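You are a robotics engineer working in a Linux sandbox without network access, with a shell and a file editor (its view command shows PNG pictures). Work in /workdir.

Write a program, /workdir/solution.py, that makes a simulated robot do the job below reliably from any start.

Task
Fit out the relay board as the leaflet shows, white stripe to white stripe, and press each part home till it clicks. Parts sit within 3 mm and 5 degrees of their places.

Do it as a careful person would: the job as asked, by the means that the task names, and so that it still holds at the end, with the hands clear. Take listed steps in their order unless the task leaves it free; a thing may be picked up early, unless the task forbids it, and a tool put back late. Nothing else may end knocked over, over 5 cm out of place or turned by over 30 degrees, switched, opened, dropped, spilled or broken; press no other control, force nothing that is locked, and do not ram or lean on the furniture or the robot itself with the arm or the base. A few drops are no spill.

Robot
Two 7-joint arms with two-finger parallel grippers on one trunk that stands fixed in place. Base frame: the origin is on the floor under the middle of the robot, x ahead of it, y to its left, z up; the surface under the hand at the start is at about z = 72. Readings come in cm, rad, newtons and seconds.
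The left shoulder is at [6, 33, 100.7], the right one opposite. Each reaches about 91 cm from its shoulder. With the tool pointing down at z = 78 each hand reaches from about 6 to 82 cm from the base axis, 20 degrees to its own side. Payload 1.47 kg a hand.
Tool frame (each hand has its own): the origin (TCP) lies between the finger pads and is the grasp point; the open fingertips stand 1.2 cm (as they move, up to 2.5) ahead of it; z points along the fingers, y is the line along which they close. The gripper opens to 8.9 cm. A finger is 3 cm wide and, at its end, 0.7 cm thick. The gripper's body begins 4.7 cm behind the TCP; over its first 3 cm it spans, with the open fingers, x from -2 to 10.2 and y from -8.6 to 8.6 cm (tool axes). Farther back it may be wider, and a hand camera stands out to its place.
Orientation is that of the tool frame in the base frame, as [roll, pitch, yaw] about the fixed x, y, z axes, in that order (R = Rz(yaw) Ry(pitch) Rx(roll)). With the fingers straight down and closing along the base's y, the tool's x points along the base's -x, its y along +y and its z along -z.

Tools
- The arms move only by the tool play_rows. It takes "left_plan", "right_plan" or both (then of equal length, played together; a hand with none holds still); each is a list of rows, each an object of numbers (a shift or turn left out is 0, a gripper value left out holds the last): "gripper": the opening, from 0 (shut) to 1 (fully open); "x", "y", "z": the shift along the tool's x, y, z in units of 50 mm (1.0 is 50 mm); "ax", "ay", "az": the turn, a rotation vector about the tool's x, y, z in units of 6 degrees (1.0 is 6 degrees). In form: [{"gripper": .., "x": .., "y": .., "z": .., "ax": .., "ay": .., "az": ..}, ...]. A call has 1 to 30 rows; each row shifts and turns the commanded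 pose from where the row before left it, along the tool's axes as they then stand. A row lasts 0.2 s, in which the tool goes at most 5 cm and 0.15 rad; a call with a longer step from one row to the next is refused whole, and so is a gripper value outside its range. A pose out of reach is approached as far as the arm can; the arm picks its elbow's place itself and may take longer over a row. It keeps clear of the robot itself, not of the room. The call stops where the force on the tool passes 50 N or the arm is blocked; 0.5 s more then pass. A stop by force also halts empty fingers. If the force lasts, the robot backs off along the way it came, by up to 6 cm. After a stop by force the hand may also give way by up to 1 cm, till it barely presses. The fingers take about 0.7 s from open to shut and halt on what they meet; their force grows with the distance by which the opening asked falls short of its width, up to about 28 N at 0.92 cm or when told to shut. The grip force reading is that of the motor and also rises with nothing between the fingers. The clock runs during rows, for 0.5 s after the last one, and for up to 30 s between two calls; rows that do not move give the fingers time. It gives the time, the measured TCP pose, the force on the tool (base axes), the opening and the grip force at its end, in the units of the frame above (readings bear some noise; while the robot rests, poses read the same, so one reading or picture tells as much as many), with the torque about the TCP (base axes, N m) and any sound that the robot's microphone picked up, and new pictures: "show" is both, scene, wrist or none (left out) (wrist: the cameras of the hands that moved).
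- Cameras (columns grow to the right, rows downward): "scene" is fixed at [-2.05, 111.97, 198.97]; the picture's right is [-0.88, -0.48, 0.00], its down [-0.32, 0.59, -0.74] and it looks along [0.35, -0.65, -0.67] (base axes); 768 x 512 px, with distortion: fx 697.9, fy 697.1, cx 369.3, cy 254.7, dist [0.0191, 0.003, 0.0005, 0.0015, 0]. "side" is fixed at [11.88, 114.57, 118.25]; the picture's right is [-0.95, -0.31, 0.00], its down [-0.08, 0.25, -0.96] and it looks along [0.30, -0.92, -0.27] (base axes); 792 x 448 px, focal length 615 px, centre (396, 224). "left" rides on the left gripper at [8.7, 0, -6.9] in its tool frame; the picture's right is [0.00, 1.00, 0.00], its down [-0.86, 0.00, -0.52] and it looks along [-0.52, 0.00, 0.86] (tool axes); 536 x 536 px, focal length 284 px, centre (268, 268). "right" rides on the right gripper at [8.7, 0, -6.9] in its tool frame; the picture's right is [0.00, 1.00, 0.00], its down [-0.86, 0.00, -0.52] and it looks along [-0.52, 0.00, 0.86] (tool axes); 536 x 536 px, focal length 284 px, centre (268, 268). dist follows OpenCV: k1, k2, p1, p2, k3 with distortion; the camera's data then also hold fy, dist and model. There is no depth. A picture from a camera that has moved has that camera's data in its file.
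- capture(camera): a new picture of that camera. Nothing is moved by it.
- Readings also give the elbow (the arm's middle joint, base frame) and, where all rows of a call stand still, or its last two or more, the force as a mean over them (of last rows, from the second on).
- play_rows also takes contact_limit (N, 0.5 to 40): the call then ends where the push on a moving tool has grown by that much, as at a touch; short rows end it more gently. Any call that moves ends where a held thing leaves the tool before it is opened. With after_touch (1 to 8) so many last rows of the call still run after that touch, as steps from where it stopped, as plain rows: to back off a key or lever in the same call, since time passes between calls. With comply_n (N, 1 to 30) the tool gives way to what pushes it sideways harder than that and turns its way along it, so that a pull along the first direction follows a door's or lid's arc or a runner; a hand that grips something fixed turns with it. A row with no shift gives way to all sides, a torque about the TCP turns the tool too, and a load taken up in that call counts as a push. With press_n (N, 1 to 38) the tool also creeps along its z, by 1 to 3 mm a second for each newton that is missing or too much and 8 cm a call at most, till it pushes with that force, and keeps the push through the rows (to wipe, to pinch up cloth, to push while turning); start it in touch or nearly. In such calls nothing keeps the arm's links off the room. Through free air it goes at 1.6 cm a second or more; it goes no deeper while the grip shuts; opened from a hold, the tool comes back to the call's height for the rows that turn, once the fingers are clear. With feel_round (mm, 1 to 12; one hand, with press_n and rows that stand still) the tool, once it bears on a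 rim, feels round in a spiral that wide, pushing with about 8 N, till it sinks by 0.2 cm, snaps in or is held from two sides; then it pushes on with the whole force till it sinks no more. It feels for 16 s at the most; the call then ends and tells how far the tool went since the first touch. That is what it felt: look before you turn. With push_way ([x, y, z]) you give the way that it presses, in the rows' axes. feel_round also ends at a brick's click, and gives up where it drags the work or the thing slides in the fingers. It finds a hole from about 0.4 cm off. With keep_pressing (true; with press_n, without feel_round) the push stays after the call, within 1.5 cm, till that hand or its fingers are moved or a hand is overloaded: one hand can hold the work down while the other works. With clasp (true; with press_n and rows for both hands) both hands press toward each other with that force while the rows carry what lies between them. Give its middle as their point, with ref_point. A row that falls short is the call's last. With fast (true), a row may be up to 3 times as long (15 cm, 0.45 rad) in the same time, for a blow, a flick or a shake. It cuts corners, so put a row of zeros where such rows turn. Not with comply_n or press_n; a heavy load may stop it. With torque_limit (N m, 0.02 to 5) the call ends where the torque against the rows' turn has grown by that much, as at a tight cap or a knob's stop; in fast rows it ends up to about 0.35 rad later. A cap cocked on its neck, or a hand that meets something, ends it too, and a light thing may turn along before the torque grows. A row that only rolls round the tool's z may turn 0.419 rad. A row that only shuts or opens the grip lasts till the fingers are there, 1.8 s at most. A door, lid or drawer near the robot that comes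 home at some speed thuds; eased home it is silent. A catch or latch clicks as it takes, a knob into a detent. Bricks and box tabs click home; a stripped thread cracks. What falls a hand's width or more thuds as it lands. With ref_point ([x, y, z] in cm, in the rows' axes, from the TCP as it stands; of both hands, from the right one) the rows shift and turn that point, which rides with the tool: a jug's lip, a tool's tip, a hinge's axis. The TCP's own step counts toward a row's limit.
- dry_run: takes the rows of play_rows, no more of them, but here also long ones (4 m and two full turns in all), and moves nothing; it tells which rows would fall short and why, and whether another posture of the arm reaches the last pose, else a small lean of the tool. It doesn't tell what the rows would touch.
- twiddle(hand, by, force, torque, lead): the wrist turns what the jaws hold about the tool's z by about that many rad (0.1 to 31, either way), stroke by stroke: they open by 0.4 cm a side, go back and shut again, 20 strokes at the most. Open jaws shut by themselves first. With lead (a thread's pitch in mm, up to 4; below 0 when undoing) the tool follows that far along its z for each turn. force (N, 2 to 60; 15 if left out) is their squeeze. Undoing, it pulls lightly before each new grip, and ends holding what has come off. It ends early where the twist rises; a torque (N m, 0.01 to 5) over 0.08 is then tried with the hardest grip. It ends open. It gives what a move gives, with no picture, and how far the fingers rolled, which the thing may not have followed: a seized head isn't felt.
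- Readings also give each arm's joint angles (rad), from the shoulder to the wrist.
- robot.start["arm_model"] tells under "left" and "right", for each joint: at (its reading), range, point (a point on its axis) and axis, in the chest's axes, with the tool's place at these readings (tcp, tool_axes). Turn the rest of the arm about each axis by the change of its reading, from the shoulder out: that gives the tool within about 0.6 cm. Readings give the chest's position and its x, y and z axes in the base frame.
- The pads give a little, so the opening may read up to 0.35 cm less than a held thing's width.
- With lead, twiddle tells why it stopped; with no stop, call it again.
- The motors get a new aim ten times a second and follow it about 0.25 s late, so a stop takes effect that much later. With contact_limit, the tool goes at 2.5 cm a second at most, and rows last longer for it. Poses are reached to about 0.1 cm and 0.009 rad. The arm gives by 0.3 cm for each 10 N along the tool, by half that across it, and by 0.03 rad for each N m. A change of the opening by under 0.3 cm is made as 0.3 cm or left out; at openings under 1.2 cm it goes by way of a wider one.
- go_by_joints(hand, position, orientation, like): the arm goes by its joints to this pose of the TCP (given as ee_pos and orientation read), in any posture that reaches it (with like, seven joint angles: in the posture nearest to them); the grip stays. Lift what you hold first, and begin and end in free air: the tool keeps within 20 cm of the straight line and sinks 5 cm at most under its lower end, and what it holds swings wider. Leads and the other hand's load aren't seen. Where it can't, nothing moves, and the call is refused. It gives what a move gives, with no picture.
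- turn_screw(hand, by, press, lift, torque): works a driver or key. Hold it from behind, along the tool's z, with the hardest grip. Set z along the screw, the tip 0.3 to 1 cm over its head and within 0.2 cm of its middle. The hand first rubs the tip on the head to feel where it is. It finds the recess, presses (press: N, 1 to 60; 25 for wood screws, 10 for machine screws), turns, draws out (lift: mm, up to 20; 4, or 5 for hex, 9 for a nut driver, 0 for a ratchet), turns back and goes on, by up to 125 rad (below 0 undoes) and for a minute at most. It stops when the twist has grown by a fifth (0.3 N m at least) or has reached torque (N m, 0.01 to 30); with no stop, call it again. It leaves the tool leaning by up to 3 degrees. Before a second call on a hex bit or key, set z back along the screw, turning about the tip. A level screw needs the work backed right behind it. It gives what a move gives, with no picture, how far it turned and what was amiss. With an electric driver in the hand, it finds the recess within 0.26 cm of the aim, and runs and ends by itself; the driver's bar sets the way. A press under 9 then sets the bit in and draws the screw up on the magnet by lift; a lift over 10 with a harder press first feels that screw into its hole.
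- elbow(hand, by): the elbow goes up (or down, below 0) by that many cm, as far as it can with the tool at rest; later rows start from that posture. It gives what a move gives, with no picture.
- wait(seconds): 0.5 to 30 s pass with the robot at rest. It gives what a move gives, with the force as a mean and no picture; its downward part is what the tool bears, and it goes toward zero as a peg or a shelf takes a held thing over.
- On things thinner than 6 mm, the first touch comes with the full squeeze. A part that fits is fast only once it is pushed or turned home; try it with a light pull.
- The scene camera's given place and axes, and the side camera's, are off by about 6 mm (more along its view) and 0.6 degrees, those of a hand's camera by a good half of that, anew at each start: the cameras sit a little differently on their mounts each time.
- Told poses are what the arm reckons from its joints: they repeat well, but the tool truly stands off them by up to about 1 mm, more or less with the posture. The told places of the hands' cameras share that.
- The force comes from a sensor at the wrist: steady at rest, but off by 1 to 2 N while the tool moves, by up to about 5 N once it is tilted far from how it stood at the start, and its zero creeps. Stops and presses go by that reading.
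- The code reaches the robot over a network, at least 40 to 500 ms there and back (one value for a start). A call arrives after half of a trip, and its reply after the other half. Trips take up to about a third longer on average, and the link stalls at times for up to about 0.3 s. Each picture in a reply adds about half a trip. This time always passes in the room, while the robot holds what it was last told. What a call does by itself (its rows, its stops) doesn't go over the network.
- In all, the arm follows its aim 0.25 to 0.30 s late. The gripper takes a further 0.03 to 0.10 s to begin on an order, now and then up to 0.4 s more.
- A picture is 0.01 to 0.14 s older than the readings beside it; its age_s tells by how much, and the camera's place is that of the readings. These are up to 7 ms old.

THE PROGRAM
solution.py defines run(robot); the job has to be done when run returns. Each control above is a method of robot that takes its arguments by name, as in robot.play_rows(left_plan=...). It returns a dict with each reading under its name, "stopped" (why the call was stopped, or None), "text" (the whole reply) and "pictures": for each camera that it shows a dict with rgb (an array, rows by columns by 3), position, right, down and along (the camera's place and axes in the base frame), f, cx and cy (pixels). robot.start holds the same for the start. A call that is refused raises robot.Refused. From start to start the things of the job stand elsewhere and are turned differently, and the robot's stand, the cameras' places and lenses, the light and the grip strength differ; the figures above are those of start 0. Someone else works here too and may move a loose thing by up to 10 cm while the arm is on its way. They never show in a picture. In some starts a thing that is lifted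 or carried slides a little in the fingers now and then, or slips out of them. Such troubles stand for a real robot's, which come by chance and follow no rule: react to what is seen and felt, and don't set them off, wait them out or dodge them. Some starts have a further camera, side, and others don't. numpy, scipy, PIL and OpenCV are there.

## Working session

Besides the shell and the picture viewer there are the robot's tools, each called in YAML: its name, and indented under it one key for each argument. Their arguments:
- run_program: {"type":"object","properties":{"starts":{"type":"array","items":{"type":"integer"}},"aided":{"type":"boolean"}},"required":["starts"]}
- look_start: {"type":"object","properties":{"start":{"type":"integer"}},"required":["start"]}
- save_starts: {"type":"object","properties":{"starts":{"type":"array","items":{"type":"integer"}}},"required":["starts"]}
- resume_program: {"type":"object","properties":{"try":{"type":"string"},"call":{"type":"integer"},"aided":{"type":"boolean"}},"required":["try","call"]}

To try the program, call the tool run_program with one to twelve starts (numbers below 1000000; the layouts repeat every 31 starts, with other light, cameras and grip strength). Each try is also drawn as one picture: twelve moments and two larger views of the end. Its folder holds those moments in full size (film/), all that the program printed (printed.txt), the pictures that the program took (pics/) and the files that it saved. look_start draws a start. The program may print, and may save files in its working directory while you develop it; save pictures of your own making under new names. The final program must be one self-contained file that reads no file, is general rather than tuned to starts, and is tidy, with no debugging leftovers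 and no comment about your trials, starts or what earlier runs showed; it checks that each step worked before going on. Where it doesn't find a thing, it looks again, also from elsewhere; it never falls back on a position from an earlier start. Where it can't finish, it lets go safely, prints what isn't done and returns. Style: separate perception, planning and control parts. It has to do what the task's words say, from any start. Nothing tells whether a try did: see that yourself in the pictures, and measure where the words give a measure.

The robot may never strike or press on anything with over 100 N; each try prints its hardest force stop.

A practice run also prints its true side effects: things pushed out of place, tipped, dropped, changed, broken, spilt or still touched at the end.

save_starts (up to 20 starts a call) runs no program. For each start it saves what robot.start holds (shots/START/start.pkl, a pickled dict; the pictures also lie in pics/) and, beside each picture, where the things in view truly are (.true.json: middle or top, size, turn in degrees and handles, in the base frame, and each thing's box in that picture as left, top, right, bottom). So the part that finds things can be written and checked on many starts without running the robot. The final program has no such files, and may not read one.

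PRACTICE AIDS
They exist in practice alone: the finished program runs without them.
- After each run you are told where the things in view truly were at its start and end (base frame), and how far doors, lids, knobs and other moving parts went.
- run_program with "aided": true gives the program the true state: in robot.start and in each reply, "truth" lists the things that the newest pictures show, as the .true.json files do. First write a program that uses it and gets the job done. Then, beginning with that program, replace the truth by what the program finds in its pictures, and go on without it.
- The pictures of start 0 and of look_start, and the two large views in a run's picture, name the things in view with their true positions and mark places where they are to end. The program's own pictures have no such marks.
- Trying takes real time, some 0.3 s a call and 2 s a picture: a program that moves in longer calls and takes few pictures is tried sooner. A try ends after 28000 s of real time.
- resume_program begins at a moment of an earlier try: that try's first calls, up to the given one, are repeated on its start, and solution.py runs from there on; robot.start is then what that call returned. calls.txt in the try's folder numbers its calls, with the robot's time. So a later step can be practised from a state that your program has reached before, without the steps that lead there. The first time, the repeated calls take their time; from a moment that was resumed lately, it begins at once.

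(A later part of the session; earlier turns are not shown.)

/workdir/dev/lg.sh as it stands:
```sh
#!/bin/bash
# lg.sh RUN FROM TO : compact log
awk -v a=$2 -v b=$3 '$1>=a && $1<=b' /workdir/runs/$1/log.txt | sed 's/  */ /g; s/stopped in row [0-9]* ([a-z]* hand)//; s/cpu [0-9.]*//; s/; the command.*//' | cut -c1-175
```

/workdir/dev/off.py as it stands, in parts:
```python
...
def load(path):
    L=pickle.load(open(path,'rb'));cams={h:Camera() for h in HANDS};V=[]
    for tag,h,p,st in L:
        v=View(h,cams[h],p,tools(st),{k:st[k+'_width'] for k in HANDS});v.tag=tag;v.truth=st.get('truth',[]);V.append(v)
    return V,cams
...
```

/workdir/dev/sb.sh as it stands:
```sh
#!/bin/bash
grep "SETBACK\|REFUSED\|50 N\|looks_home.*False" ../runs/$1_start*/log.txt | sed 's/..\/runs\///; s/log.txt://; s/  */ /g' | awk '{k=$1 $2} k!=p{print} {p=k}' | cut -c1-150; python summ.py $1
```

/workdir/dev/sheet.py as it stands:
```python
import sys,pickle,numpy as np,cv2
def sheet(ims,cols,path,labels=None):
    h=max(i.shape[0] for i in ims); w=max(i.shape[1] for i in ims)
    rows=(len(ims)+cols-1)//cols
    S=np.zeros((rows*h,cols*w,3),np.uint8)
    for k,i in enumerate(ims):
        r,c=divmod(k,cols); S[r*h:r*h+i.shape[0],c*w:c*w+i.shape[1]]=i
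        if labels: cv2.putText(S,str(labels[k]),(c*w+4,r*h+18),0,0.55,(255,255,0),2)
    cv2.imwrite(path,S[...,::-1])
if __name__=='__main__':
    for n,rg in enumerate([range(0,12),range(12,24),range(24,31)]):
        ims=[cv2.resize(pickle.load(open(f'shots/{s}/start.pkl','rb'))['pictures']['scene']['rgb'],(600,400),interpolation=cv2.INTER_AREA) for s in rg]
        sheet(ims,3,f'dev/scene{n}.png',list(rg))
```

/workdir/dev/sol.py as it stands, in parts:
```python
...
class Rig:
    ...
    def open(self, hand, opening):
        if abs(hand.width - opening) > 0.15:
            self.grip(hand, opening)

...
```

run_program:
  starts: [23,24,25,26,27,28,29,30]
  aided: true

```text
start 23: the program ran to its end; ended at 611 s after 277 calls; force stops 0; side effects: none; picture: runs/021_start23/film.png
truly, at the start (base frame, cm): red relay middle [46.4, -24.2, 73.4], turned 0.0 degrees; blue relay middle [54.1, 27.4, 73.4], turned -146.0 degrees; blue relay middle [43.7, -17.5, 73.4], turned 91.0 degrees; blue relay middle [60.7, -39.6, 73.4], turned -54.0 degrees; terminal block middle [78.4, 21.4, 72.7], turned 26.0 degrees; yellow fuse middle [39.6, -7.5, 72.5], turned 60.0 degrees; large capacitor middle [46.4, -2.0, 73.5], turned -25.0 degrees; right parts holder middle [58.0, -29.5, 72.8], turned -90.0 degrees; left parts holder middle [58.0, 15.5, 72.8], turned -90.0 degrees; new coil middle [56.5, 37.5, 74.5], turned -65.0 degrees
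truly, at the end (base frame, cm): red relay middle [64.5, 1.1, 75.5], turned -90.0 degrees; blue relay middle [64.5, -15.1, 75.5], turned -90.0 degrees; blue relay middle [64.5, -4.3, 75.5], turned -89.0 degrees; blue relay middle [64.5, -9.7, 75.5], turned -90.0 degrees; terminal block middle [57.9, -0.2, 75.2], turned -90.0 degrees; yellow fuse middle [57.9, -7.0, 75.2], turned 90.0 degrees; large capacitor middle [57.9, -13.8, 76.1], turned -90.0 degrees; new coil middle [56.5, 37.5, 74.5], turned -65.0 degrees; right parts holder middle [58.0, -29.5, 72.8], turned -90.0 degrees; left parts holder middle [58.0, 15.5, 72.8], turned -90.0 degrees; star knob middle [56.2, 60.0, 80.3], turned -90.0 degrees; coil clamp middle [61.5, 60.0, 79.9], turned -90.0 degrees; burnt coil middle [61.5, 60.0, 76.1], turned -90.0 degrees; star knob middle [66.8, 60.0, 80.3], turned -90.0 degrees
All parts are pressed home.

start 24: the program ran to its end; ended at 589 s after 279 calls; force stops 0; side effects: none; picture: runs/021_start24/film.png
truly, at the start (base frame, cm): red relay middle [70.6, -14.8, 73.9], turned -90.0 degrees; blue relay middle [56.4, -2.8, 73.4], turned 102.0 degrees; blue relay middle [57.2, 6.7, 73.6], turned 174.0 degrees; blue relay middle [73.3, -21.1, 73.4], turned -132.0 degrees; terminal block middle [48.3, 5.6, 72.7], turned 154.0 degrees; yellow fuse middle [60.5, 31.3, 72.5], turned 120.0 degrees; large capacitor middle [48.1, -2.3, 73.5], turned -46.0 degrees; left parts holder middle [63.0, 20.5, 72.8], turned -90.0 degrees; right parts holder middle [63.0, -24.5, 72.8], turned -90.0 degrees; new coil middle [61.5, 42.5, 74.5], turned -65.0 degrees
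truly, at the end (base frame, cm): red relay middle [69.5, 6.1, 75.5], turned -90.0 degrees; blue relay middle [69.5, -10.0, 75.5], turned -90.0 degrees; blue relay middle [69.5, -4.7, 75.5], turned -90.0 degrees; blue relay middle [69.5, 0.7, 75.5], turned -90.0 degrees; terminal block middle [62.9, 4.8, 75.2], turned -90.0 degrees; yellow fuse middle [62.9, -2.0, 75.2], turned 90.0 degrees; large capacitor middle [62.9, -8.8, 76.1], turned -91.0 degrees; new coil middle [61.5, 42.5, 74.5], turned -65.0 degrees; right parts holder middle [63.0, -24.5, 72.8], turned -90.0 degrees; left parts holder middle [63.0, 20.5, 72.8], turned -90.0 degrees; star knob middle [61.2, 65.0, 80.3], turned -90.0 degrees
All parts are pressed home.

start 25: the program ran to its end; ended at 878 s after 362 calls; force stops 0; side effects: none; picture: runs/021_start25/film.png
truly, at the start (base frame, cm): red relay middle [41.9, -23.0, 73.4], turned -172.0 degrees; blue relay middle [51.4, 9.4, 73.5], turned 161.0 degrees; blue relay middle [49.1, 35.6, 73.4], turned 179.0 degrees; blue relay middle [40.1, -3.3, 73.4], turned -118.0 degrees; terminal block middle [46.4, -15.2, 72.7], turned 145.0 degrees; yellow fuse middle [51.6, -7.3, 72.5], turned 6.0 degrees; large capacitor middle [49.6, -11.5, 73.5], turned 169.0 degrees; right parts holder middle [58.0, -24.5, 72.8], turned -90.0 degrees; left parts holder middle [58.0, 20.5, 72.8], turned -90.0 degrees
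truly, at the end (base frame, cm): red relay middle [64.5, 6.1, 75.5], turned -90.0 degrees; blue relay middle [64.5, 0.7, 75.5], turned -90.0 degrees; blue relay middle [64.5, -10.1, 75.5], turned -90.0 degrees; blue relay middle [64.5, -4.7, 75.5], turned -90.0 degrees; terminal block middle [57.9, 4.8, 75.2], turned -90.0 degrees; yellow fuse middle [57.9, -2.0, 75.2], turned -90.0 degrees; large capacitor middle [57.9, -8.8, 76.1], turned -91.0 degrees; new coil middle [56.5, 42.5, 74.5], turned -65.0 degrees; right parts holder middle [58.0, -24.5, 72.8], turned -90.0 degrees; left parts holder middle [58.0, 20.5, 72.8], turned -90.0 degrees; star knob middle [56.2, 65.0, 80.3], turned -90.0 degrees; coil clamp middle [61.5, 65.0, 79.9], turned -90.0 degrees
COIL 2: the blue relay slipped out of the left hand
COIL 3: the blue relay doesn't look home in COIL 3
FUSE: there is no way to take the fuse
4700 uF: the capacitor isn't where it was
All parts are pressed home.

start 26: the program ran to its end; ended at 759 s after 327 calls; force stops 0; side effects: none; picture: runs/021_start26/film.png
truly, at the start (base frame, cm): red relay middle [73.1, -20.4, 73.4], turned 57.0 degrees; blue relay middle [76.1, 17.9, 73.4], turned -138.0 degrees; blue relay middle [39.6, 18.7, 73.4], turned -125.0 degrees; blue relay middle [58.0, -8.7, 73.8], turned -178.0 degrees; terminal block middle [50.9, 11.2, 72.7], turned 54.0 degrees; yellow fuse middle [72.2, 11.8, 72.8], turned 117.0 degrees; large capacitor middle [38.8, -15.2, 73.5], turned 14.0 degrees; left parts holder middle [63.0, 20.5, 72.8], turned -90.0 degrees; right parts holder middle [63.0, -24.5, 72.8], turned -90.0 degrees; new coil middle [61.5, 42.5, 74.5], turned -65.0 degrees
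truly, at the end (base frame, cm): red relay middle [69.5, 6.1, 75.5], turned -90.0 degrees; blue relay middle [69.4, -10.1, 75.5], turned -90.0 degrees; blue relay middle [69.5, -4.7, 75.5], turned -90.0 degrees; blue relay middle [69.5, 0.7, 75.5], turned -90.0 degrees; terminal block middle [62.9, 4.8, 75.2], turned -90.0 degrees; yellow fuse middle [62.9, -2.0, 75.2], turned -90.0 degrees; large capacitor middle [62.9, -8.8, 76.1], turned -90.0 degrees; new coil middle [61.5, 42.5, 74.5], turned -65.0 degrees; right parts holder middle [63.0, -24.5, 72.8], turned -90.0 degrees; left parts holder middle [63.0, 20.5, 72.8], turned -90.0 degrees; star knob middle [61.2, 65.0, 80.3], turned -90.0 degrees
24 V IN: the terminal block slipped out of the left hand
All parts are pressed home.

start 27: the program ran to its end; ended at 686 s after 318 calls; force stops 0; side effects: none; picture: runs/021_start27/film.png
truly, at the start (base frame, cm): red relay middle [59.6, -37.6, 73.4], turned 37.0 degrees; blue relay middle [69.4, 22.1, 73.4], turned -93.0 degrees; blue relay middle [52.3, 7.3, 73.6], turned -179.0 degrees; blue relay middle [45.6, 5.8, 73.4], turned 92.0 degrees; terminal block middle [58.1, 12.1, 73.0], turned 59.0 degrees; yellow fuse middle [68.4, 15.1, 72.5], turned 119.0 degrees; large capacitor middle [49.2, -10.0, 73.5], turned -79.0 degrees; left parts holder middle [58.0, 20.5, 72.8], turned -90.0 degrees; right parts holder middle [58.0, -24.5, 72.8], turned -90.0 degrees; new coil middle [56.5, 42.5, 74.5], turned -65.0 degrees
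truly, at the end (base frame, cm): red relay middle [64.5, 6.1, 75.5], turned -90.0 degrees; blue relay middle [64.5, -4.6, 75.5], turned -89.0 degrees; blue relay middle [64.5, -10.1, 75.5], turned -90.0 degrees; blue relay middle [64.5, 0.7, 75.5], turned -90.0 degrees; terminal block middle [57.9, 4.8, 75.2], turned -90.0 degrees; yellow fuse middle [57.9, -2.0, 75.2], turned 90.0 degrees; large capacitor middle [57.9, -8.8, 76.1], turned -90.0 degrees; new coil middle [56.5, 42.5, 74.5], turned -65.0 degrees; right parts holder middle [58.0, -24.5, 72.8], turned -90.0 degrees; left parts holder middle [58.0, 20.5, 72.8], turned -90.0 degrees
MAIN: the fingers missed the red relay
MAIN: the red relay isn't where it was
All parts are pressed home.

start 28: the program ran to its end; ended at 789 s after 357 calls; force stops 0; side effects: none; picture: runs/021_start28/film.png
truly, at the start (base frame, cm): red relay middle [48.9, -6.5, 73.4], turned -8.0 degrees; blue relay middle [49.2, 16.4, 73.4], turned -176.0 degrees; blue relay middle [54.8, 1.1, 73.4], turned 117.0 degrees; blue relay middle [53.8, -13.5, 73.4], turned 30.0 degrees; terminal block middle [73.5, 20.1, 72.7], turned 64.0 degrees; yellow fuse middle [75.0, 11.6, 72.8], turned 129.0 degrees; large capacitor middle [61.7, -17.0, 73.6], turned -115.0 degrees; left parts holder middle [63.0, 20.5, 72.8], turned -90.0 degrees; new coil middle [61.5, 42.5, 74.5], turned -65.0 degrees; right parts holder middle [63.0, -24.5, 72.8], turned -90.0 degrees; leaflet middle [90.5, 1.4, 85.3], turned -93.0 degrees
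truly, at the end (base frame, cm): red relay middle [69.6, 6.1, 75.5], turned -90.0 degrees; blue relay middle [69.5, -4.7, 75.5], turned -90.0 degrees; blue relay middle [69.5, 0.7, 75.5], turned -90.0 degrees; blue relay middle [69.5, -10.1, 75.5], turned -90.0 degrees; terminal block middle [62.9, 4.8, 75.2], turned -90.0 degrees; yellow fuse middle [62.9, -2.0, 75.2], turned 90.0 degrees; large capacitor middle [62.9, -8.8, 76.1], turned -90.0 degrees; new coil middle [61.5, 42.5, 74.5], turned -65.0 degrees; right parts holder middle [63.0, -24.6, 72.8], turned -90.0 degrees; left parts holder middle [63.0, 20.5, 72.8], turned -90.0 degrees
COIL 2: the blue relay slipped out of the left hand
All parts are pressed home.

start 29: the program ran to its end; ended at 601 s after 296 calls; force stops 0; side effects: none; picture: runs/021_start29/film.png
truly, at the start (base frame, cm): red relay middle [50.8, -40.6, 73.4], turned -136.0 degrees; blue relay middle [35.0, -0.1, 73.4], turned -174.0 degrees; blue relay middle [67.8, 15.6, 73.4], turned 136.0 degrees; blue relay middle [43.5, -11.7, 73.4], turned -2.0 degrees; terminal block middle [58.0, 6.5, 73.1], turned 56.0 degrees; yellow fuse middle [46.6, 20.1, 72.5], turned 69.0 degrees; large capacitor middle [72.6, -35.1, 73.5], turned -70.0 degrees; left parts holder middle [58.0, 15.5, 72.8], turned -90.0 degrees; right parts holder middle [58.0, -29.5, 72.8], turned -90.0 degrees; new coil middle [56.5, 37.5, 74.5], turned -65.0 degrees; leaflet middle [82.9, -5.0, 85.3], turned -94.0 degrees
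truly, at the end (base frame, cm): red relay middle [64.5, 1.1, 75.5], turned -90.0 degrees; blue relay middle [64.5, -15.1, 75.5], turned -90.0 degrees; blue relay middle [64.5, -9.7, 75.5], turned -90.0 degrees; blue relay middle [64.5, -4.3, 75.5], turned -90.0 degrees; terminal block middle [57.9, -0.2, 75.2], turned -90.0 degrees; yellow fuse middle [57.9, -7.0, 75.2], turned 90.0 degrees; large capacitor middle [57.9, -13.8, 76.1], turned -90.0 degrees; new coil middle [56.5, 37.5, 74.5], turned -65.0 degrees; right parts holder middle [58.0, -29.5, 72.8], turned -90.0 degrees; left parts holder middle [58.0, 15.5, 72.8], turned -90.0 degrees; star knob middle [56.2, 60.0, 80.3], turned -90.0 degrees; coil clamp middle [61.5, 60.0, 79.9], turned -90.0 degrees; burnt coil middle [61.5, 60.0, 76.1], turned -90.0 degrees; star knob middle [66.8, 60.0, 80.3], turned -90.0 degrees
All parts are pressed home.

start 30: the program ran to its end; ended at 778 s after 320 calls; force stops 0; side effects: none; picture: runs/021_start30/film.png
truly, at the start (base frame, cm): red relay middle [52.6, -13.8, 73.8], turned 157.0 degrees; blue relay middle [46.9, -7.6, 73.4], turned 112.0 degrees; blue relay middle [70.4, -25.0, 73.7], turned 0.0 degrees; blue relay middle [46.4, -30.4, 73.4], turned 170.0 degrees; terminal block middle [71.3, 15.6, 72.7], turned -100.0 degrees; yellow fuse middle [50.1, 19.5, 72.5], turned -126.0 degrees; large capacitor middle [73.2, -11.2, 73.5], turned -4.0 degrees; left parts holder middle [58.0, 10.5, 72.8], turned -90.0 degrees; new coil middle [56.5, 32.5, 74.5], turned -65.0 degrees; right parts holder middle [58.0, -34.5, 72.8], turned -90.0 degrees
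truly, at the end (base frame, cm): red relay middle [64.5, -3.9, 75.5], turned -90.0 degrees; blue relay middle [64.5, -20.1, 75.5], turned -89.0 degrees; blue relay middle [64.5, -9.3, 75.5], turned -90.0 degrees; blue relay middle [64.4, -14.7, 75.5], turned -90.0 degrees; terminal block middle [57.9, -5.2, 75.2], turned -91.0 degrees; yellow fuse middle [57.9, -12.0, 75.2], turned 90.0 degrees; large capacitor middle [57.9, -18.8, 76.2], turned -90.0 degrees; new coil middle [56.5, 32.5, 74.5], turned -65.0 degrees; right parts holder middle [58.0, -34.5, 72.8], turned -90.0 degrees; left parts holder middle [58.0, 10.5, 72.8], turned -90.0 degrees
COIL 1: the fingers missed the blue relay
COIL 3: the blue relay isn't where it was
4700 uF: the capacitor slipped out of the right hand
All parts are pressed home.
```

```bash
cd /workdir/dev; ./sb.sh 021; cat summ.py
```

```text
021_start25/114 285.2 < SETBACK pick the blue relay slipped out of the left hand
021_start25/192 461.7 looks_home COIL 3 False
021_start25/246 593.4 < SETBACK pick there is no way to take the fuse
021_start25/317 766.0 < SETBACK inspect the capacitor isn't where it was
021_start26/191 444.0 < SETBACK insert the terminal block slipped out of the left hand
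021_start27/ 49 132.6 < SETBACK pick the fingers missed the red relay
021_start27/ 56 147.5 < SETBACK inspect the red relay isn't where it was
021_start28/116 263.8 < SETBACK present the blue relay slipped out of the left hand
021_start28/193 425.8 REFUSED go_by_joints it found no way there; nothing moved
021_start30/ 79 208.3 < SETBACK pick the fingers missed the blue relay
021_start30/153 379.4 < SETBACK inspect the blue relay isn't where it was
021_start30/270 659.9 < SETBACK pick the capacitor slipped out of the right hand
021_start23 | MAIN l: 0.75 f(2,-3)-0.01* | COIL1 r: 0.96 f(6,10)0.59 p0.16* | COIL2 l: 0.69 f(-1,0)-0.03* | COIL3 r: 0.94 f(7,9)0.17* | 24VIN r: 0.26 f(-8,-9)0.10* | FUSE l: 1.01 f(1,-1)0.05* | 4700u r: 0.94 f(7,1)0.08*
021_start24 | MAIN l: 0.82 f(-2,-8)0.00* | COIL1 l: 0.80 f(4,1)0.04* | COIL2 r: 0.77 f(3,6)-0.05* | COIL3 r: 0.74 f(0,-1)0.00* | 24VIN r: 0.16 f(6,0)0.13 p-0.16* | FUSE r: 0.94 f(13,-2)0.02* | 4700u r: 1.00 f(5,2)0.11*
021_start25 | MAIN l: 0.73 f(-2,0)-0.08* | COIL1 l: 0.92 f(4,-2)0.03* | COIL2 r: 0.83 f(3,-1)0.09* | COIL3 r: 1.27 f(-3,11)0.12* TOP p0.96 p0.95 | 24VIN r: 0.30 f(-8,-8)0.12* | FUSE l: 0.80 f(3,-1)-0.12* | 4700u l: 0.91 f(4,-2)-0.01*
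021_start26 | MAIN l: 0.70 f(1,1)-0.04* | COIL1 l: 1.00 f(1,-1)0.04* | COIL2 r: 0.80 f(4,13)0.01* | COIL3 r: 0.71 f(-26,-2)0.00* | 24VIN l: | 24VIN r: 0.15 f(-10,-10)0.01* | FUSE r: 0.83 f(4,-3)-0.07* | 4700u r: 0.85 f(1,1)0.00*
021_start27 | MAIN l: 0.74 f(6,4)0.00* | COIL1 l: 0.82 f(5,1)0.02* | COIL2 r: 0.88 f(7,-5)0.06* | COIL3 r: 0.83 f(-1,-10)0.01* | 24VIN r: 0.18 f(-8,-8)0.06* | FUSE r: 0.85 f(14,2)-0.03* | 4700u r: 1.00 f(5,2)0.13*
021_start28 | MAIN l: 0.85 f(19,2)-0.24* | COIL1 l: 0.80 f(0,0)0.03* | COIL2 r: 0.71 f(3,7)-0.09* | COIL3 r: 0.88 f(3,1)0.13* | 24VIN r: 0.20 f(-13,-9)0.07* | FUSE r: 0.83 f(10,8)-0.11* | 4700u r: 0.91 f(0,4)0.02*
021_start29 | MAIN l: 0.84 f(4,-5)0.09* | COIL1 r: 0.96 f(4,5)0.13* | COIL2 r: 1.09 f(2,2)0.12* | COIL3 r: 0.85 f(3,-6)0.10* | 24VIN l: 1.02 f(-8,2)0.02* | FUSE r: 1.05 f(1,-1)-0.07* | 4700u l: 0.90 f(0,-2)0.01*
021_start30 | MAIN r: 0.69 f(1,2)-0.07* | COIL1 l: 0.78 f(-1,6)0.01* | COIL2 l: 0.97 f(-27,8)0.06* | COIL3 r: 0.79 f(-6,-5)0.36 p-0.02* | 24VIN r: 0.09 f(-13,-7)0.09 p-0.05* | FUSE r: 0.83 f(-3,-13)-0.26* | 4700u r: 0.95 f(3,0)-0.02*
import sys,re,glob
"""summ.py RUN [pattern]: insertion statistics."""
for d in sorted(glob.glob('/workdir/runs/%s*'%sys.argv[1]),key=lambda d:int(d.split('start')[-1])):
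    out=[];z=None;cur=None
    for l in open(d+'/log.txt'):
        m=re.search(r'> insert (\w)\w+ (.*)',l)
        if m: out.append('| %s %s:'%(m[2].replace(' ','')[:5],m[1]))
        m=re.search(r'toolz ([\d.]+)',l)
        if m: z=float(m[1])
        m=re.search(r'play \w \[(.*?)\].*contact_limit.: 3.5',l)
        if m: out.append('%.2f'%(float(m[1].split()[2])-z)+('*' if 'snap' in l else ''))
        m=re.search(r'play \w \[(.*?)\].*press_n',l)
        if m:
            w=re.search(r'touch: \[(.*?)\]',l)
            out.append(('f' if 'feel_round' in l else 'p')+('(%d,%d)'%tuple(round(100*float(x)) for x in w[1].split(',')[:2]) if w else '')+'%.2f'%(float(m[1].split()[2])-z)+('*' if 'snap' in l else ''))
        if '> press_top' in l: out.append('TOP')
    print(d.split('/')[-1],' '.join(out))
```

View /workdir/runs/021_start25/film.png

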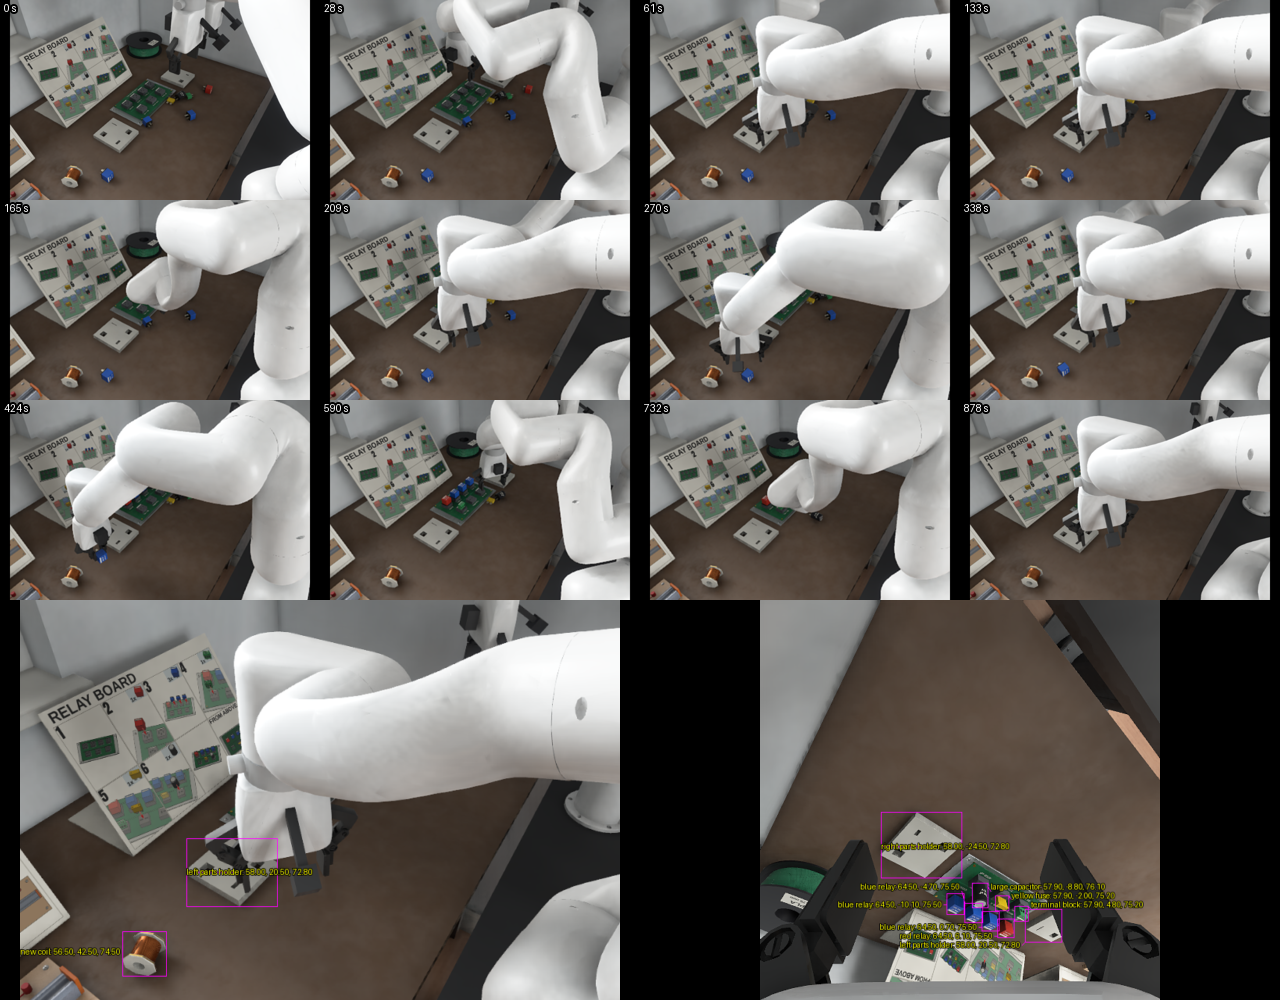

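```bash
cd /workdir/dev; ./lg.sh 021_start25 180 204; ./lg.sh 021_start25 240 262; ./lg.sh 021_start25 310 322
```

```text
180 439.4 . play r [44.89 -2.28 83.76] F [1. 0. 0.] w 2.81 
181 440.8 . play l [45.01 2.04 81.76] F [-1. 1. 0.] w 3.91 
182 442.1 . play l [44.96 6.35 85.98] F [-0. 1. 0.] w 3.91 
182 442.1 < pass_on right 
182 442.1 > insert right COIL 3
183 445.0 . go_b l [35.99 33.03 97.97] F [-0. -0. 0.] w 3.91 dq 0.00 
184 449.4 . go_b r [ 64.43 -10.12 84.66] F [-0. 1. -0.] w 2.81 dq 0.04 
184 449.4 > line_up right COIL 3
185 452.0 . play r [ 64.45 -10.14 80.47] F [-0. 0. -0.] w 2.81 {'contact_limit': 6} 
186 452.0 near blue relay 1v [ 64.32 -10.1 77.54] sup 0.74 merit 1.71 True err [-0.18 0.12 -0.01] dyaw -90 tilt 1.8 (true 0)
186 452.0 load moved [-0.13 0.07 -0.18] [ 1.9 0. -0.01] err [-0.18 0.15 0.03] dyaw -90 tilt 1.8 (true 0)
186 452.0 < line_up 
186 452.0 seat [ 64.27 -10.07 75.93] moved [-0.15 0.06 -0.04] toolz 78.83
187 454.1 . play r [ 64.44 -10.1 80.49] F [-0. 0. -1.] w 2.81 
188 455.9 . play r [ 64.46 -10.03 80.1 ] F [-0. 0. 0.] w 2.81 {'contact_limit': 3.5} : the force on the tool changed by as much as was asked; the 
189 459.1 . play r [64.51 -9.91 78.95] F [-0. 0. 1.] w 2.81 {'press_n': 24, 'feel_round': 3.5} : it sank and bears again, or is held from two sides; the co the right tool went
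190 460.4 . play r [64.51 -9.91 78.94] F [-0. 0. 0.] w 3.89 
191 461.7 . play r [64.5 -9.88 84.91] F [-0. 0. -0.] w 3.89 
192 461.7 looks_home COIL 3 False
192 461.7 < SETBACK insert the blue relay doesn't look home in COIL 3
192 461.7 > inspect blue relay@[64.35 -9.89 76.06] right
193 464.0 . play r [64.54 -9.86 84.96] F [-0. 0. 0.] w 8.83 
194 466.2 . go_b r [ 64.2 -10.01 85.07] F [-0. 0. 0.] w 8.83 dq 0.01 
196 469.8 . go_b r [64.32 -9.68 85.05] F [-0. 0. 0.] w 8.83 dq 0.02 
197 469.8 near blue relay 2v [64.43 -9.94 76.11] sup 0.78 merit 1.88 True err [-0.07 0.15 0.06] dyaw -90 tilt 1.5 (true 1)
197 469.8 anyhow blue relay 2v [64.43 -9.94 76.11] sup 0.78 merit 1.88 True err [-0.07 0.15 0.06] dyaw -90 tilt 1.4 (true 1)
197 469.8 < inspect 
197 469.8 > press_top blue relay@[64.43 -9.94 76.11] COIL 3 
198 473.1 . play r [64.3 -9.67 85.05] F [-0. 0. 0.] w 0.0 
199 477.3 . go_b r [ 64.47 -10.13 85.69] F [-0. 0. 0.] w 0.0 dq 0.05 
200 482.9 . play r [ 64.43 -10.11 79.81] F [-0. 0. 1.] w 0.0 {'contact_limit': 4} : the force on the tool changed by as much as was asked; the 
201 485.8 . play r [ 64.41 -10.11 79.79] F [-2. 0. 22.] w 0.0 {'press_n': 22} 
202 486.9 . go_b r [ 64.42 -10.1 79.8 ] F [-0. 0. 0.] w 0.0 dq 0.00 
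203 489.8 . play r [ 64.41 -10.08 79.78] F [-1. -0. 31.] w 0.0 {'press_n': 32} 
204 491.0 . go_b r [ 64.38 -10.1 79.8 ] F [-1. 0. 1.] w 0.0 dq 0.00 
240 579.6 . play r [57.83 4.91 90.5 ] F [-0. 0. 0.] w 2.6 {'contact_limit': 10} 
241 584.3 . go_b r [ 36.02 -33.01 98.01] F [-0. 0. 0.] w 2.6 dq 0.02 
242 585.9 . play l [35.95 32.99 98.01] F [-0. 0. 0.] w 8.83 
243 589.8 . go_b l [51.43 -7.74 81.59] F [ 0. 0. -0.] w 8.83 dq 0.01 
245 593.4 . go_b l [51.8 -7.68 81.55] F [-0. -0. 0.] w 8.83 dq 0.04 
246 593.4 near fuse 2v [51.63 -7.89 72.53] sup 0.87 merit 2.65 True err [-0.03 -0.05 0.01] dyaw 90 tilt 87.4 (true 86)
246 593.4 anyhow fuse 2v [51.63 -7.89 72.53] sup 0.87 merit 2.65 True err [-0.03 -0.05 0.01] dyaw 90 tilt 87.4 (true 86)
246 593.4 near capacitor 2v [ 49.51 -12.14 73.57] sup 0.64 merit 1.36 True err [ 0.02 -0.1 0.09] dyaw -90 tilt 92.0 (true 90)
246 593.4 < inspect 
246 593.4 < SETBACK pick there is no way to take the fuse
246 593.4 > make_room fuse@[51.63 -7.89 72.53] 
246 593.4 > pick capacitor@[ 49.51 -12.14 73.57] 
246 593.4 > inspect capacitor@[ 49.51 -12.14 73.57] left
247 605.8 . go_b l [ 49.34 -11.98 82.6 ] F [0. 0. 0.] w 8.83 dq 0.00 
249 609.5 . go_b l [ 49.75 -11.98 82.54] F [-0. -0. 0.] w 8.83 dq 0.02 
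250 609.5 near capacitor 2v [ 49.49 -12.16 73.48] sup 0.59 merit 1.30 True err [-0. -0.12 -0.02] dyaw -89 tilt 90.6 (true 90)
250 609.5 anyhow capacitor 2v [ 49.49 -12.15 73.46] sup 0.58 merit 1.29 True err [ 0. -0.11 -0.05] dyaw -89 tilt 89.1 (true 90)
250 609.5 near fuse 2v [51.63 -7.86 72.46] sup 0.84 merit 2.32 True err [-0.02 -0.01 -0.07] dyaw 91 tilt 86.9 (true 86)
250 609.5 < inspect 
251 618.2 . play l [ 49.69 -12.06 82.58] F [-0. 0. 0.] w 4.23 
252 620.4 . go_b l [ 49.48 -12.16 81.28] F [-0. -0. 0.] w 4.21 dq 0.02 
254 624.3 . play l [ 49.42 -12.18 75.32] F [-0. -0. 0.] w 4.23 {'contact_limit': 6} 
255 625.6 . play l [ 49.41 -12.16 75.3 ] F [-0. 0. 0.] w 2.97 
256 627.2 . play l [ 49.45 -12.19 76.76] F [-0. -0. -0.] w 2.97 {'contact_limit': 12} 
257 628.6 . play l [ 49.48 -12.15 82.29] F [ 0. -0. -0.] w 2.97 
257 628.6 < pick Pick(left shift slant 0 spare 1.20) 
257 628.6 > set_down left
258 631.5 . go_b l [44. 0.03 81.37] F [-0. -0. -0.] w 2.97 dq 0.01 
259 635.2 . play l [44.01 0.17 75.31] F [-0. -0. 1.] w 2.97 {'contact_limit': 4} : the force on the tool changed by as much as was asked; the 
260 636.5 . play l [44. 0.17 75.31] F [-0. -0. 0.] w 4.05 
261 637.8 . play l [43.92 0.08 81.28] F [-0. 0. -0.] w 4.05 
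261 637.8 < set_down 
261 637.8 < make_room 
261 637.8 > pick fuse@[51.63 -7.86 72.46] 
261 637.8 > inspect fuse@[51.63 -7.86 72.46] left
262 641.6 . play l [43.96 0.02 81.38] F [-0. 0. -0.] w 8.88 
310 749.6 . play l [57.86 -2.27 84.43] F [-0. 0. 0.] w 2.23 
311 749.6 looks_home FUSE True
311 749.6 < insert 
311 749.6 < fit 
311 749.6 > fit capacitor 4700 uF
311 749.6 > pick capacitor@[44.01 0.08 73.42] 
311 749.6 > inspect capacitor@[44.01 0.08 73.42] right
312 754.0 . go_b l [35.93 33.02 98. ] F [-0. 0. 0.] w 2.23 dq 0.00 
313 755.5 . play r [ 36.02 -32.96 98.03] F [-0. 0. -0.] w 8.88 
314 758.4 . go_b r [44.05 0.21 82.4 ] F [ 0. -0. 0.] w 8.88 dq 0.00 
316 766.0 . go_b r [44.26 -0.04 82.41] F [-0. 0. -0.] w 8.88 dq 0.04 
317 766.0 near capacitor 2v [44.01 0.09 73.25] sup 0.45 merit 0.64 False err [-0.14 0.09 -0.26] dyaw -90 tilt 88.8 (true 90)
317 766.0 anyhow capacitor 2v [43.99 0.08 73.27] sup 0.44 merit 0.63 False err [-0.16 0.09 -0.24] dyaw -91 tilt 88.3 (true 90)
317 766.0 anyhow capacitor 2v [44.01 0.08 73.27] sup 0.47 merit 0.66 False err [-0.14 0.08 -0.23] dyaw -90 tilt 89.5 (true 90)
317 766.0 anyhow capacitor 2v [44.01 0.09 73.25] sup 0.44 merit 0.66 False err [-0.14 0.09 -0.21] dyaw -90 tilt 94.2 (true 90)
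317 766.0 anyhow capacitor 2v [43.99 0.08 73.27] sup 0.49 merit 1.17 True err [-0.16 0.09 -0.24] dyaw -90 tilt 88.3 (true 90)
317 766.0 anyhow capacitor 2v [44.01 0.09 73.29] sup 0.53 merit 1.23 True err [-0.14 0.1 -0.22] dyaw -91 tilt 89.6 (true 90)
317 766.0 < SETBACK inspect the capacitor isn't where it was
317 766.0 < SETBACK pick the capacitor isn't where it was
317 766.0 > pick capacitor@[44.01 0.09 73.29] 
317 766.0 > inspect capacitor@[44.01 0.09 73.29] right
318 777.4 . go_b r [43.99 0.31 82.28] F [-0. 0. 0.] w 8.88 dq 0.01 
320 784.1 . go_b r [44.22 0.05 82.28] F [-0. 0. 0.] w 8.88 dq 0.06 
321 784.1 near capacitor 2v [44. 0.06 73.28] sup 0.58 merit 1.27 True err [-0.15 0.07 -0.22] dyaw -91 tilt 89.8 (true 90)
321 784.1 anyhow capacitor 2v [44.01 0.06 73.29] sup 0.57 merit 1.27 True err [-0.14 0.07 -0.22] dyaw -91 tilt 89.9 (true 90)
321 784.1 < inspect 
322 787.3 . play r [44.23 0.05 82.28] F [-0. 0. 0.] w 4.21 
```

```bash
cd /workdir/dev; ./lg.sh 021_start27 42 60; ./lg.sh 021_start30 72 82; ./lg.sh 021_start30 148 158; cat pics.py
```

```text
 42 118.9 . play r [ 59.81 -37.27 82.34] F [ 0. -0. 0.] w 3.96 
 43 121.5 . go_b r [ 35.9 -35.08 96.35] F [ 0. -0. 0.] w 3.96 dq 0.01 
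 44 124.9 . go_b r [ 44.92 -36.64 90.7 ] F [ 0. -0. 0.] w 3.96 dq 0.04 
 45 126.6 . go_b r [ 58.87 -38.22 80.68] F [0. 0. 0.] w 3.96 dq 0.01 
 47 130.0 . play r [ 58.76 -38.32 74.73] F [ 0. -0. 0.] w 3.96 {'contact_limit': 6} 
 48 131.3 . play r [ 58.76 -38.31 74.74] F [0. 0. 0.] w 0.0 
 49 132.6 . play r [ 58.76 -38.31 74.75] F [0. 0. 0.] w 4.0 
 49 132.6 < SETBACK pick the fingers missed the red relay
 50 133.8 . play r [ 58.78 -38.21 80.75] F [ 0. -0. 0.] w 4.0 
 50 133.8 > pick red relay@[ 60.04 -37.25 73.41] 
 50 133.8 > inspect red relay@[ 60.04 -37.25 73.41] right
 51 135.7 . play r [ 58.78 -38.22 80.71] F [ 0. -0. 0.] w 8.88 
 52 138.1 . go_b r [ 34.9 -35.48 94.78] F [ 0. -0. 0.] w 8.88 dq 0.03 
 53 144.3 . go_b r [ 60.22 -37.45 82.39] F [0. 0. 0.] w 8.88 dq 0.04 
 55 147.5 . go_b r [ 59.83 -37.32 82.4 ] F [ 0. -0. 0.] w 8.88 dq 0.01 
 56 147.5 near red relay 2v [ 59.98 -37.89 73.75] sup 0.01 merit -1.49 False err [ 6.82 -3.73 0.15] dyaw 12 tilt 69.4 (true 90)
 56 147.5 anyhow red relay 2v [ 58.62 -36.53 74.05] sup 0.01 merit -1.12 False err [ 6.19 -2.05 1.13] dyaw -158 tilt 149.8 (true 90)
 56 147.5 anyhow red relay 2v [ 53.2 -33.98 73.51] sup 0.75 merit 2.20 True err [0.09 0.05 0.12] dyaw -3 tilt 90.7 (true 90)
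 56 147.5 < SETBACK inspect the red relay isn't where it was
 56 147.5 < SETBACK pick the red relay isn't where it was
 56 147.5 > pick red relay@[ 53.2 -33.98 73.51] 
 56 147.5 > inspect red relay@[ 53.2 -33.98 73.51] right
 57 152.8 . go_b r [ 53.13 -34.17 82.57] F [ 0. -0. 0.] w 8.88 dq 0.05 
 59 155.9 . go_b r [ 52.95 -33.96 82.45] F [ 0. -0. 0.] w 8.88 dq 0.02 
 60 155.9 near red relay 2v [ 53.18 -34.02 73.43] sup 0.78 merit 2.34 True err [0.08 0.01 0.03] dyaw -4 tilt 90.5 (true 90)
 60 155.9 anyhow red relay 2v [ 53.18 -34.02 73.43] sup 0.78 merit 2.34 True err [0.08 0.01 0.03] dyaw -4 tilt 90.5 (true 90)
 60 155.9 < inspect 
 72 194.5 . go_b l [46.74 -7.26 82.46] F [ 0. 0. -0.] w 8.87 dq 0.01 
 73 194.5 near blue relay 2v [46.79 -7.06 73.41] sup 0.78 merit 2.41 True err [0.09 0.03 0.02] dyaw 0 tilt 90.4 (true 90)
 73 194.5 anyhow blue relay 2v [46.79 -7.06 73.41] sup 0.78 merit 2.40 True err [0.09 0.03 0.02] dyaw 0 tilt 90.4 (true 90)
 73 194.5 < inspect 
 74 198.1 . play l [46.74 -7.26 82.46] F [ 0. -0. 0.] w 4.01 
 75 201.7 . go_b l [47.44 -8.51 80.71] F [ 0. -0. 0.] w 4.01 dq 0.02 
 77 205.4 . play l [47.43 -8.6 74.67] F [ 0. -0. 0.] w 4.01 {'contact_limit': 6} 
 78 206.9 . play l [47.41 -8.59 74.67] F [ 0. -0. 0.] w 0.0 
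 79 208.3 . play l [47.41 -8.59 74.67] F [ 0. -0. 0.] w 4.01 
 79 208.3 < SETBACK pick the fingers missed the blue relay
 80 209.6 . play l [47.41 -8.47 80.73] F [0. 0. 0.] w 4.01 
 80 209.6 > pick blue relay@[ 70.75 -24.5 73.57] 
 80 209.6 > inspect blue relay@[ 70.75 -24.5 73.57] right
 81 214.3 . go_b l [35.94 33.02 97.99] F [ 0. -0. 0.] w 4.01 dq 0.00 
 82 215.8 . play r [ 36. -33.05 97.98] F [ 0. 0. -0.] w 8.87 
148 366.0 looks_home COIL 2 True
148 366.0 < insert 
148 366.0 < fit 
148 366.0 > fit blue relay COIL 3
148 366.0 > pick blue relay@[46.81 -7.07 73.39] 
148 366.0 > inspect blue relay@[46.81 -7.07 73.39] left
149 368.4 . play l [ 63.63 -14.49 85.13] F [-0. 0. -0.] w 8.87 
150 372.8 . go_b l [47.03 -7. 82.42] F [-0. 0. 0.] w 8.87 dq 0.03 
152 379.4 . go_b l [46.78 -7.27 82.37] F [-0. 0. 1.] w 8.87 dq 0.01 
153 379.4 near blue relay 2v [46.78 -6.06 74.27] sup 0.00 merit -1.37 False err [ 8.21 -2.06 0.8 ] dyaw 28 tilt 83.4 (true 90)
153 379.4 anyhow blue relay 2v [47.38 -7.68 74.8 ] sup 0.01 merit -0.89 False err [ 8.51 -2.93 1.88] dyaw -141 tilt 151.1 (true 90)
153 379.4 anyhow blue relay 2v [38.61 -3.96 73.39] sup 0.73 merit 2.21 True err [0.1 0.08 0. ] dyaw 21 tilt 90.6 (true 90)
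153 379.4 < SETBACK inspect the blue relay isn't where it was
153 379.4 < SETBACK pick the blue relay isn't where it was
153 379.4 > pick blue relay@[38.61 -3.96 73.39] 
153 379.4 > inspect blue relay@[38.61 -3.96 73.39] left
154 389.1 . go_b l [38.79 -4.01 82.32] F [0. 0. 0.] w 8.87 dq 0.06 
156 395.7 . go_b l [38.53 -4.16 82.34] F [-0. 0. 0.] w 8.87 dq 0.01 
157 395.7 near blue relay 2v [38.61 -3.97 73.4 ] sup 0.79 merit 2.47 True err [0.1 0.07 0.01] dyaw 21 tilt 90.7 (true 90)
157 395.7 anyhow blue relay 2v [38.62 -3.98 73.35] sup 0.67 merit 2.32 True err [ 0.11 0.05 -0.04] dyaw 21 tilt 90.8 (true 90)
157 395.7 < inspect 
158 399.1 . play l [38.53 -4.16 82.34] F [-0. -0. 0.] w 3.91 
import sys,glob,cv2,pickle,functools,numpy as np
sys.path.insert(0,'/workdir/dev')
from sheet import sheet
"""pics.py RUN:call[:x,y,r] ..."""
@functools.cache
def calls(r): return [c for c in pickle.load(open('/workdir/runs/%s/calls.pkl'%r,'rb')) if not isinstance(c[2],str)]
ims=[];lab=[]
for a in sys.argv[1:]:
    p=a.split(':');im=cv2.imdecode(list(calls(p[0])[int(p[1])][2]['pictures'].values())[0]['rgb'],1)
    if len(p)>2:
        x,y,r=map(int,p[2].split(','));im=im[max(0,y-r):y+r,max(0,x-r):x+r]
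    im=cv2.resize(im,(400,400),interpolation=cv2.INTER_CUBIC);ims.append((255*(im/255.)**.75).astype(np.uint8));lab.append(p[0][4:]+':'+p[1])
sheet(ims,min(3,len(ims)),'/workdir/dev/a.png',lab)
```

```bash
cd /workdir; ls shots | tr '\n' ' '; ls shots/0 shots/0/pics; python - <<'EOF'
import json
d=json.load(open('/workdir/shots/0/pics/000_scene.true.json')) if __import__('os').path.exists('/workdir/shots/0/pics/000_scene.true.json') else None
print(json.dumps(d)[:1500])
EOF
```

```text
0 1 10 11 12 13 14 15 16 17 18 19 2 20 21 22 23 24 25 26 27 28 29 3 30 4 5 6 7 8 9 shots/0:
pics
start.pkl

shots/0/pics:
000_left.json
000_left.png
000_left.true.json
000_right.json
000_right.png
000_right.true.json
000_scene.json
000_scene.png
000_scene.true.json
000_side.json
000_side.png
000_side.true.json
{"time_s": 0.0, "things": [{"name": "red relay", "centre": [63.4, -36.6, 73.4], "size": [2.8, 2.8, 3.8], "yaw": -24.0, "tilt": 90, "foot_top_z": [72.0, 74.8]}, {"name": "blue relay", "centre": [51.3, 32.4, 73.4], "size": [2.8, 2.8, 3.8], "yaw": 69.0, "tilt": 90, "foot_top_z": [72.0, 74.8], "box": [320, 378, 340, 400]}, {"name": "blue relay", "centre": [42.6, 10.5, 73.4], "size": [2.8, 2.8, 3.8], "yaw": -76.0, "tilt": 90, "foot_top_z": [72.0, 74.8], "box": [403, 325, 417, 345]}, {"name": "blue relay", "centre": [43.8, -24.5, 73.4], "size": [2.8, 2.8, 3.8], "yaw": -148.0, "tilt": 90, "foot_top_z": [72.0, 74.8], "box": [454, 241, 470, 256]}, {"name": "terminal block", "centre": [51.6, 17.5, 72.7], "size": [2.6, 1.5, 3.2], "yaw": -21.0, "tilt": 90, "foot_top_z": [72.0, 73.5], "box": [354, 336, 371, 350]}, {"name": "yellow fuse", "centre": [46.9, 5.2, 72.5], "size": [3.0, 1.2, 3.3], "yaw": -64.0, "tilt": 86, "foot_top_z": [71.8, 73.2], "box": [396, 312, 410, 323]}, {"name": "large capacitor",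 "centre": [75.1, -30.3, 73.5], "size": [3.0, 3.0, 5.1], "yaw": -149.0, "tilt": 90, "foot_top_z": [72.0, 75.0], "box": [361, 197, 379, 208]}, {"name": "right parts holder", "centre": [63.0, -24.5, 72.8], "size": [11.0, 12.5, 1.6], "yaw": -90.0, "tilt": 0, "foot_top_z": [72.0, 73.6], "box": [369, 209, 427, 249]}, {"name": "left parts holder", "centre": [63.0, 20.5, 72.8], "size": [11.0, 12.5, 1.6], "yaw": -90.0, "tilt": 0, "foot_top_z": [72.0, 73.6], "box": [279, 309, 348, 363]}]}
```

```bash
cd /workdir; cat > dev/leaf.py <<'EOF'
import json,cv2,numpy as np,pickle
ims=[]
for s in range(31):
    st=pickle.load(open('shots/%d/start.pkl'%s,'rb'));p=st['pictures']['scene']
    T=json.load(open('shots/%d/pics/000_scene.true.json'%s))['things']
    L=[t for t in T if t['name']=='leaflet'];H=[t for t in T if 'holder' in t['name']]
    hy=np.mean([h['centre'][1] for h in H]) if len(H)==2 else H[0]['centre'][1]+(-22.5 if 'left' in H[0]['name'] else 22.5)
    c=np.array(L[0]['centre']) if L else np.array([H[0]['centre'][0]+26,hy+2,85.3])
    u=np.array([0,-1,0.]);v=-np.array([np.sin(np.radians(27)),0,np.cos(np.radians(27))])
    a,b=np.meshgrid(np.linspace(-25,25,320),np.linspace(-18,18,230))
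    P=c+a[...,None]*u+b[...,None]*v-np.array(p['position'])
    x,y,z=(P@np.array(p[k]) for k in('right','down','along'))
    im=cv2.remap(p['rgb'],(p['cx']+p['f']*x/z).astype('f4'),(p['cy']+p['f']*y/z).astype('f4'),cv2.INTER_CUBIC)
    im=np.clip(im*(230/np.percentile(im,90)),0,255).astype('u1');cv2.putText(im,str(s),(3,16),0,.6,(255,0,255),2);ims.append(im)
ims+=[ims[0]*0]
for k in (0,1): cv2.imwrite('dev/%s.png'%'ab'[k],np.vstack([np.hstack(ims[j:j+4]) for j in range(16*k,16*k+16,4)])[...,::-1])
EOF
python dev/leaf.py
```

```text
(no output)
```

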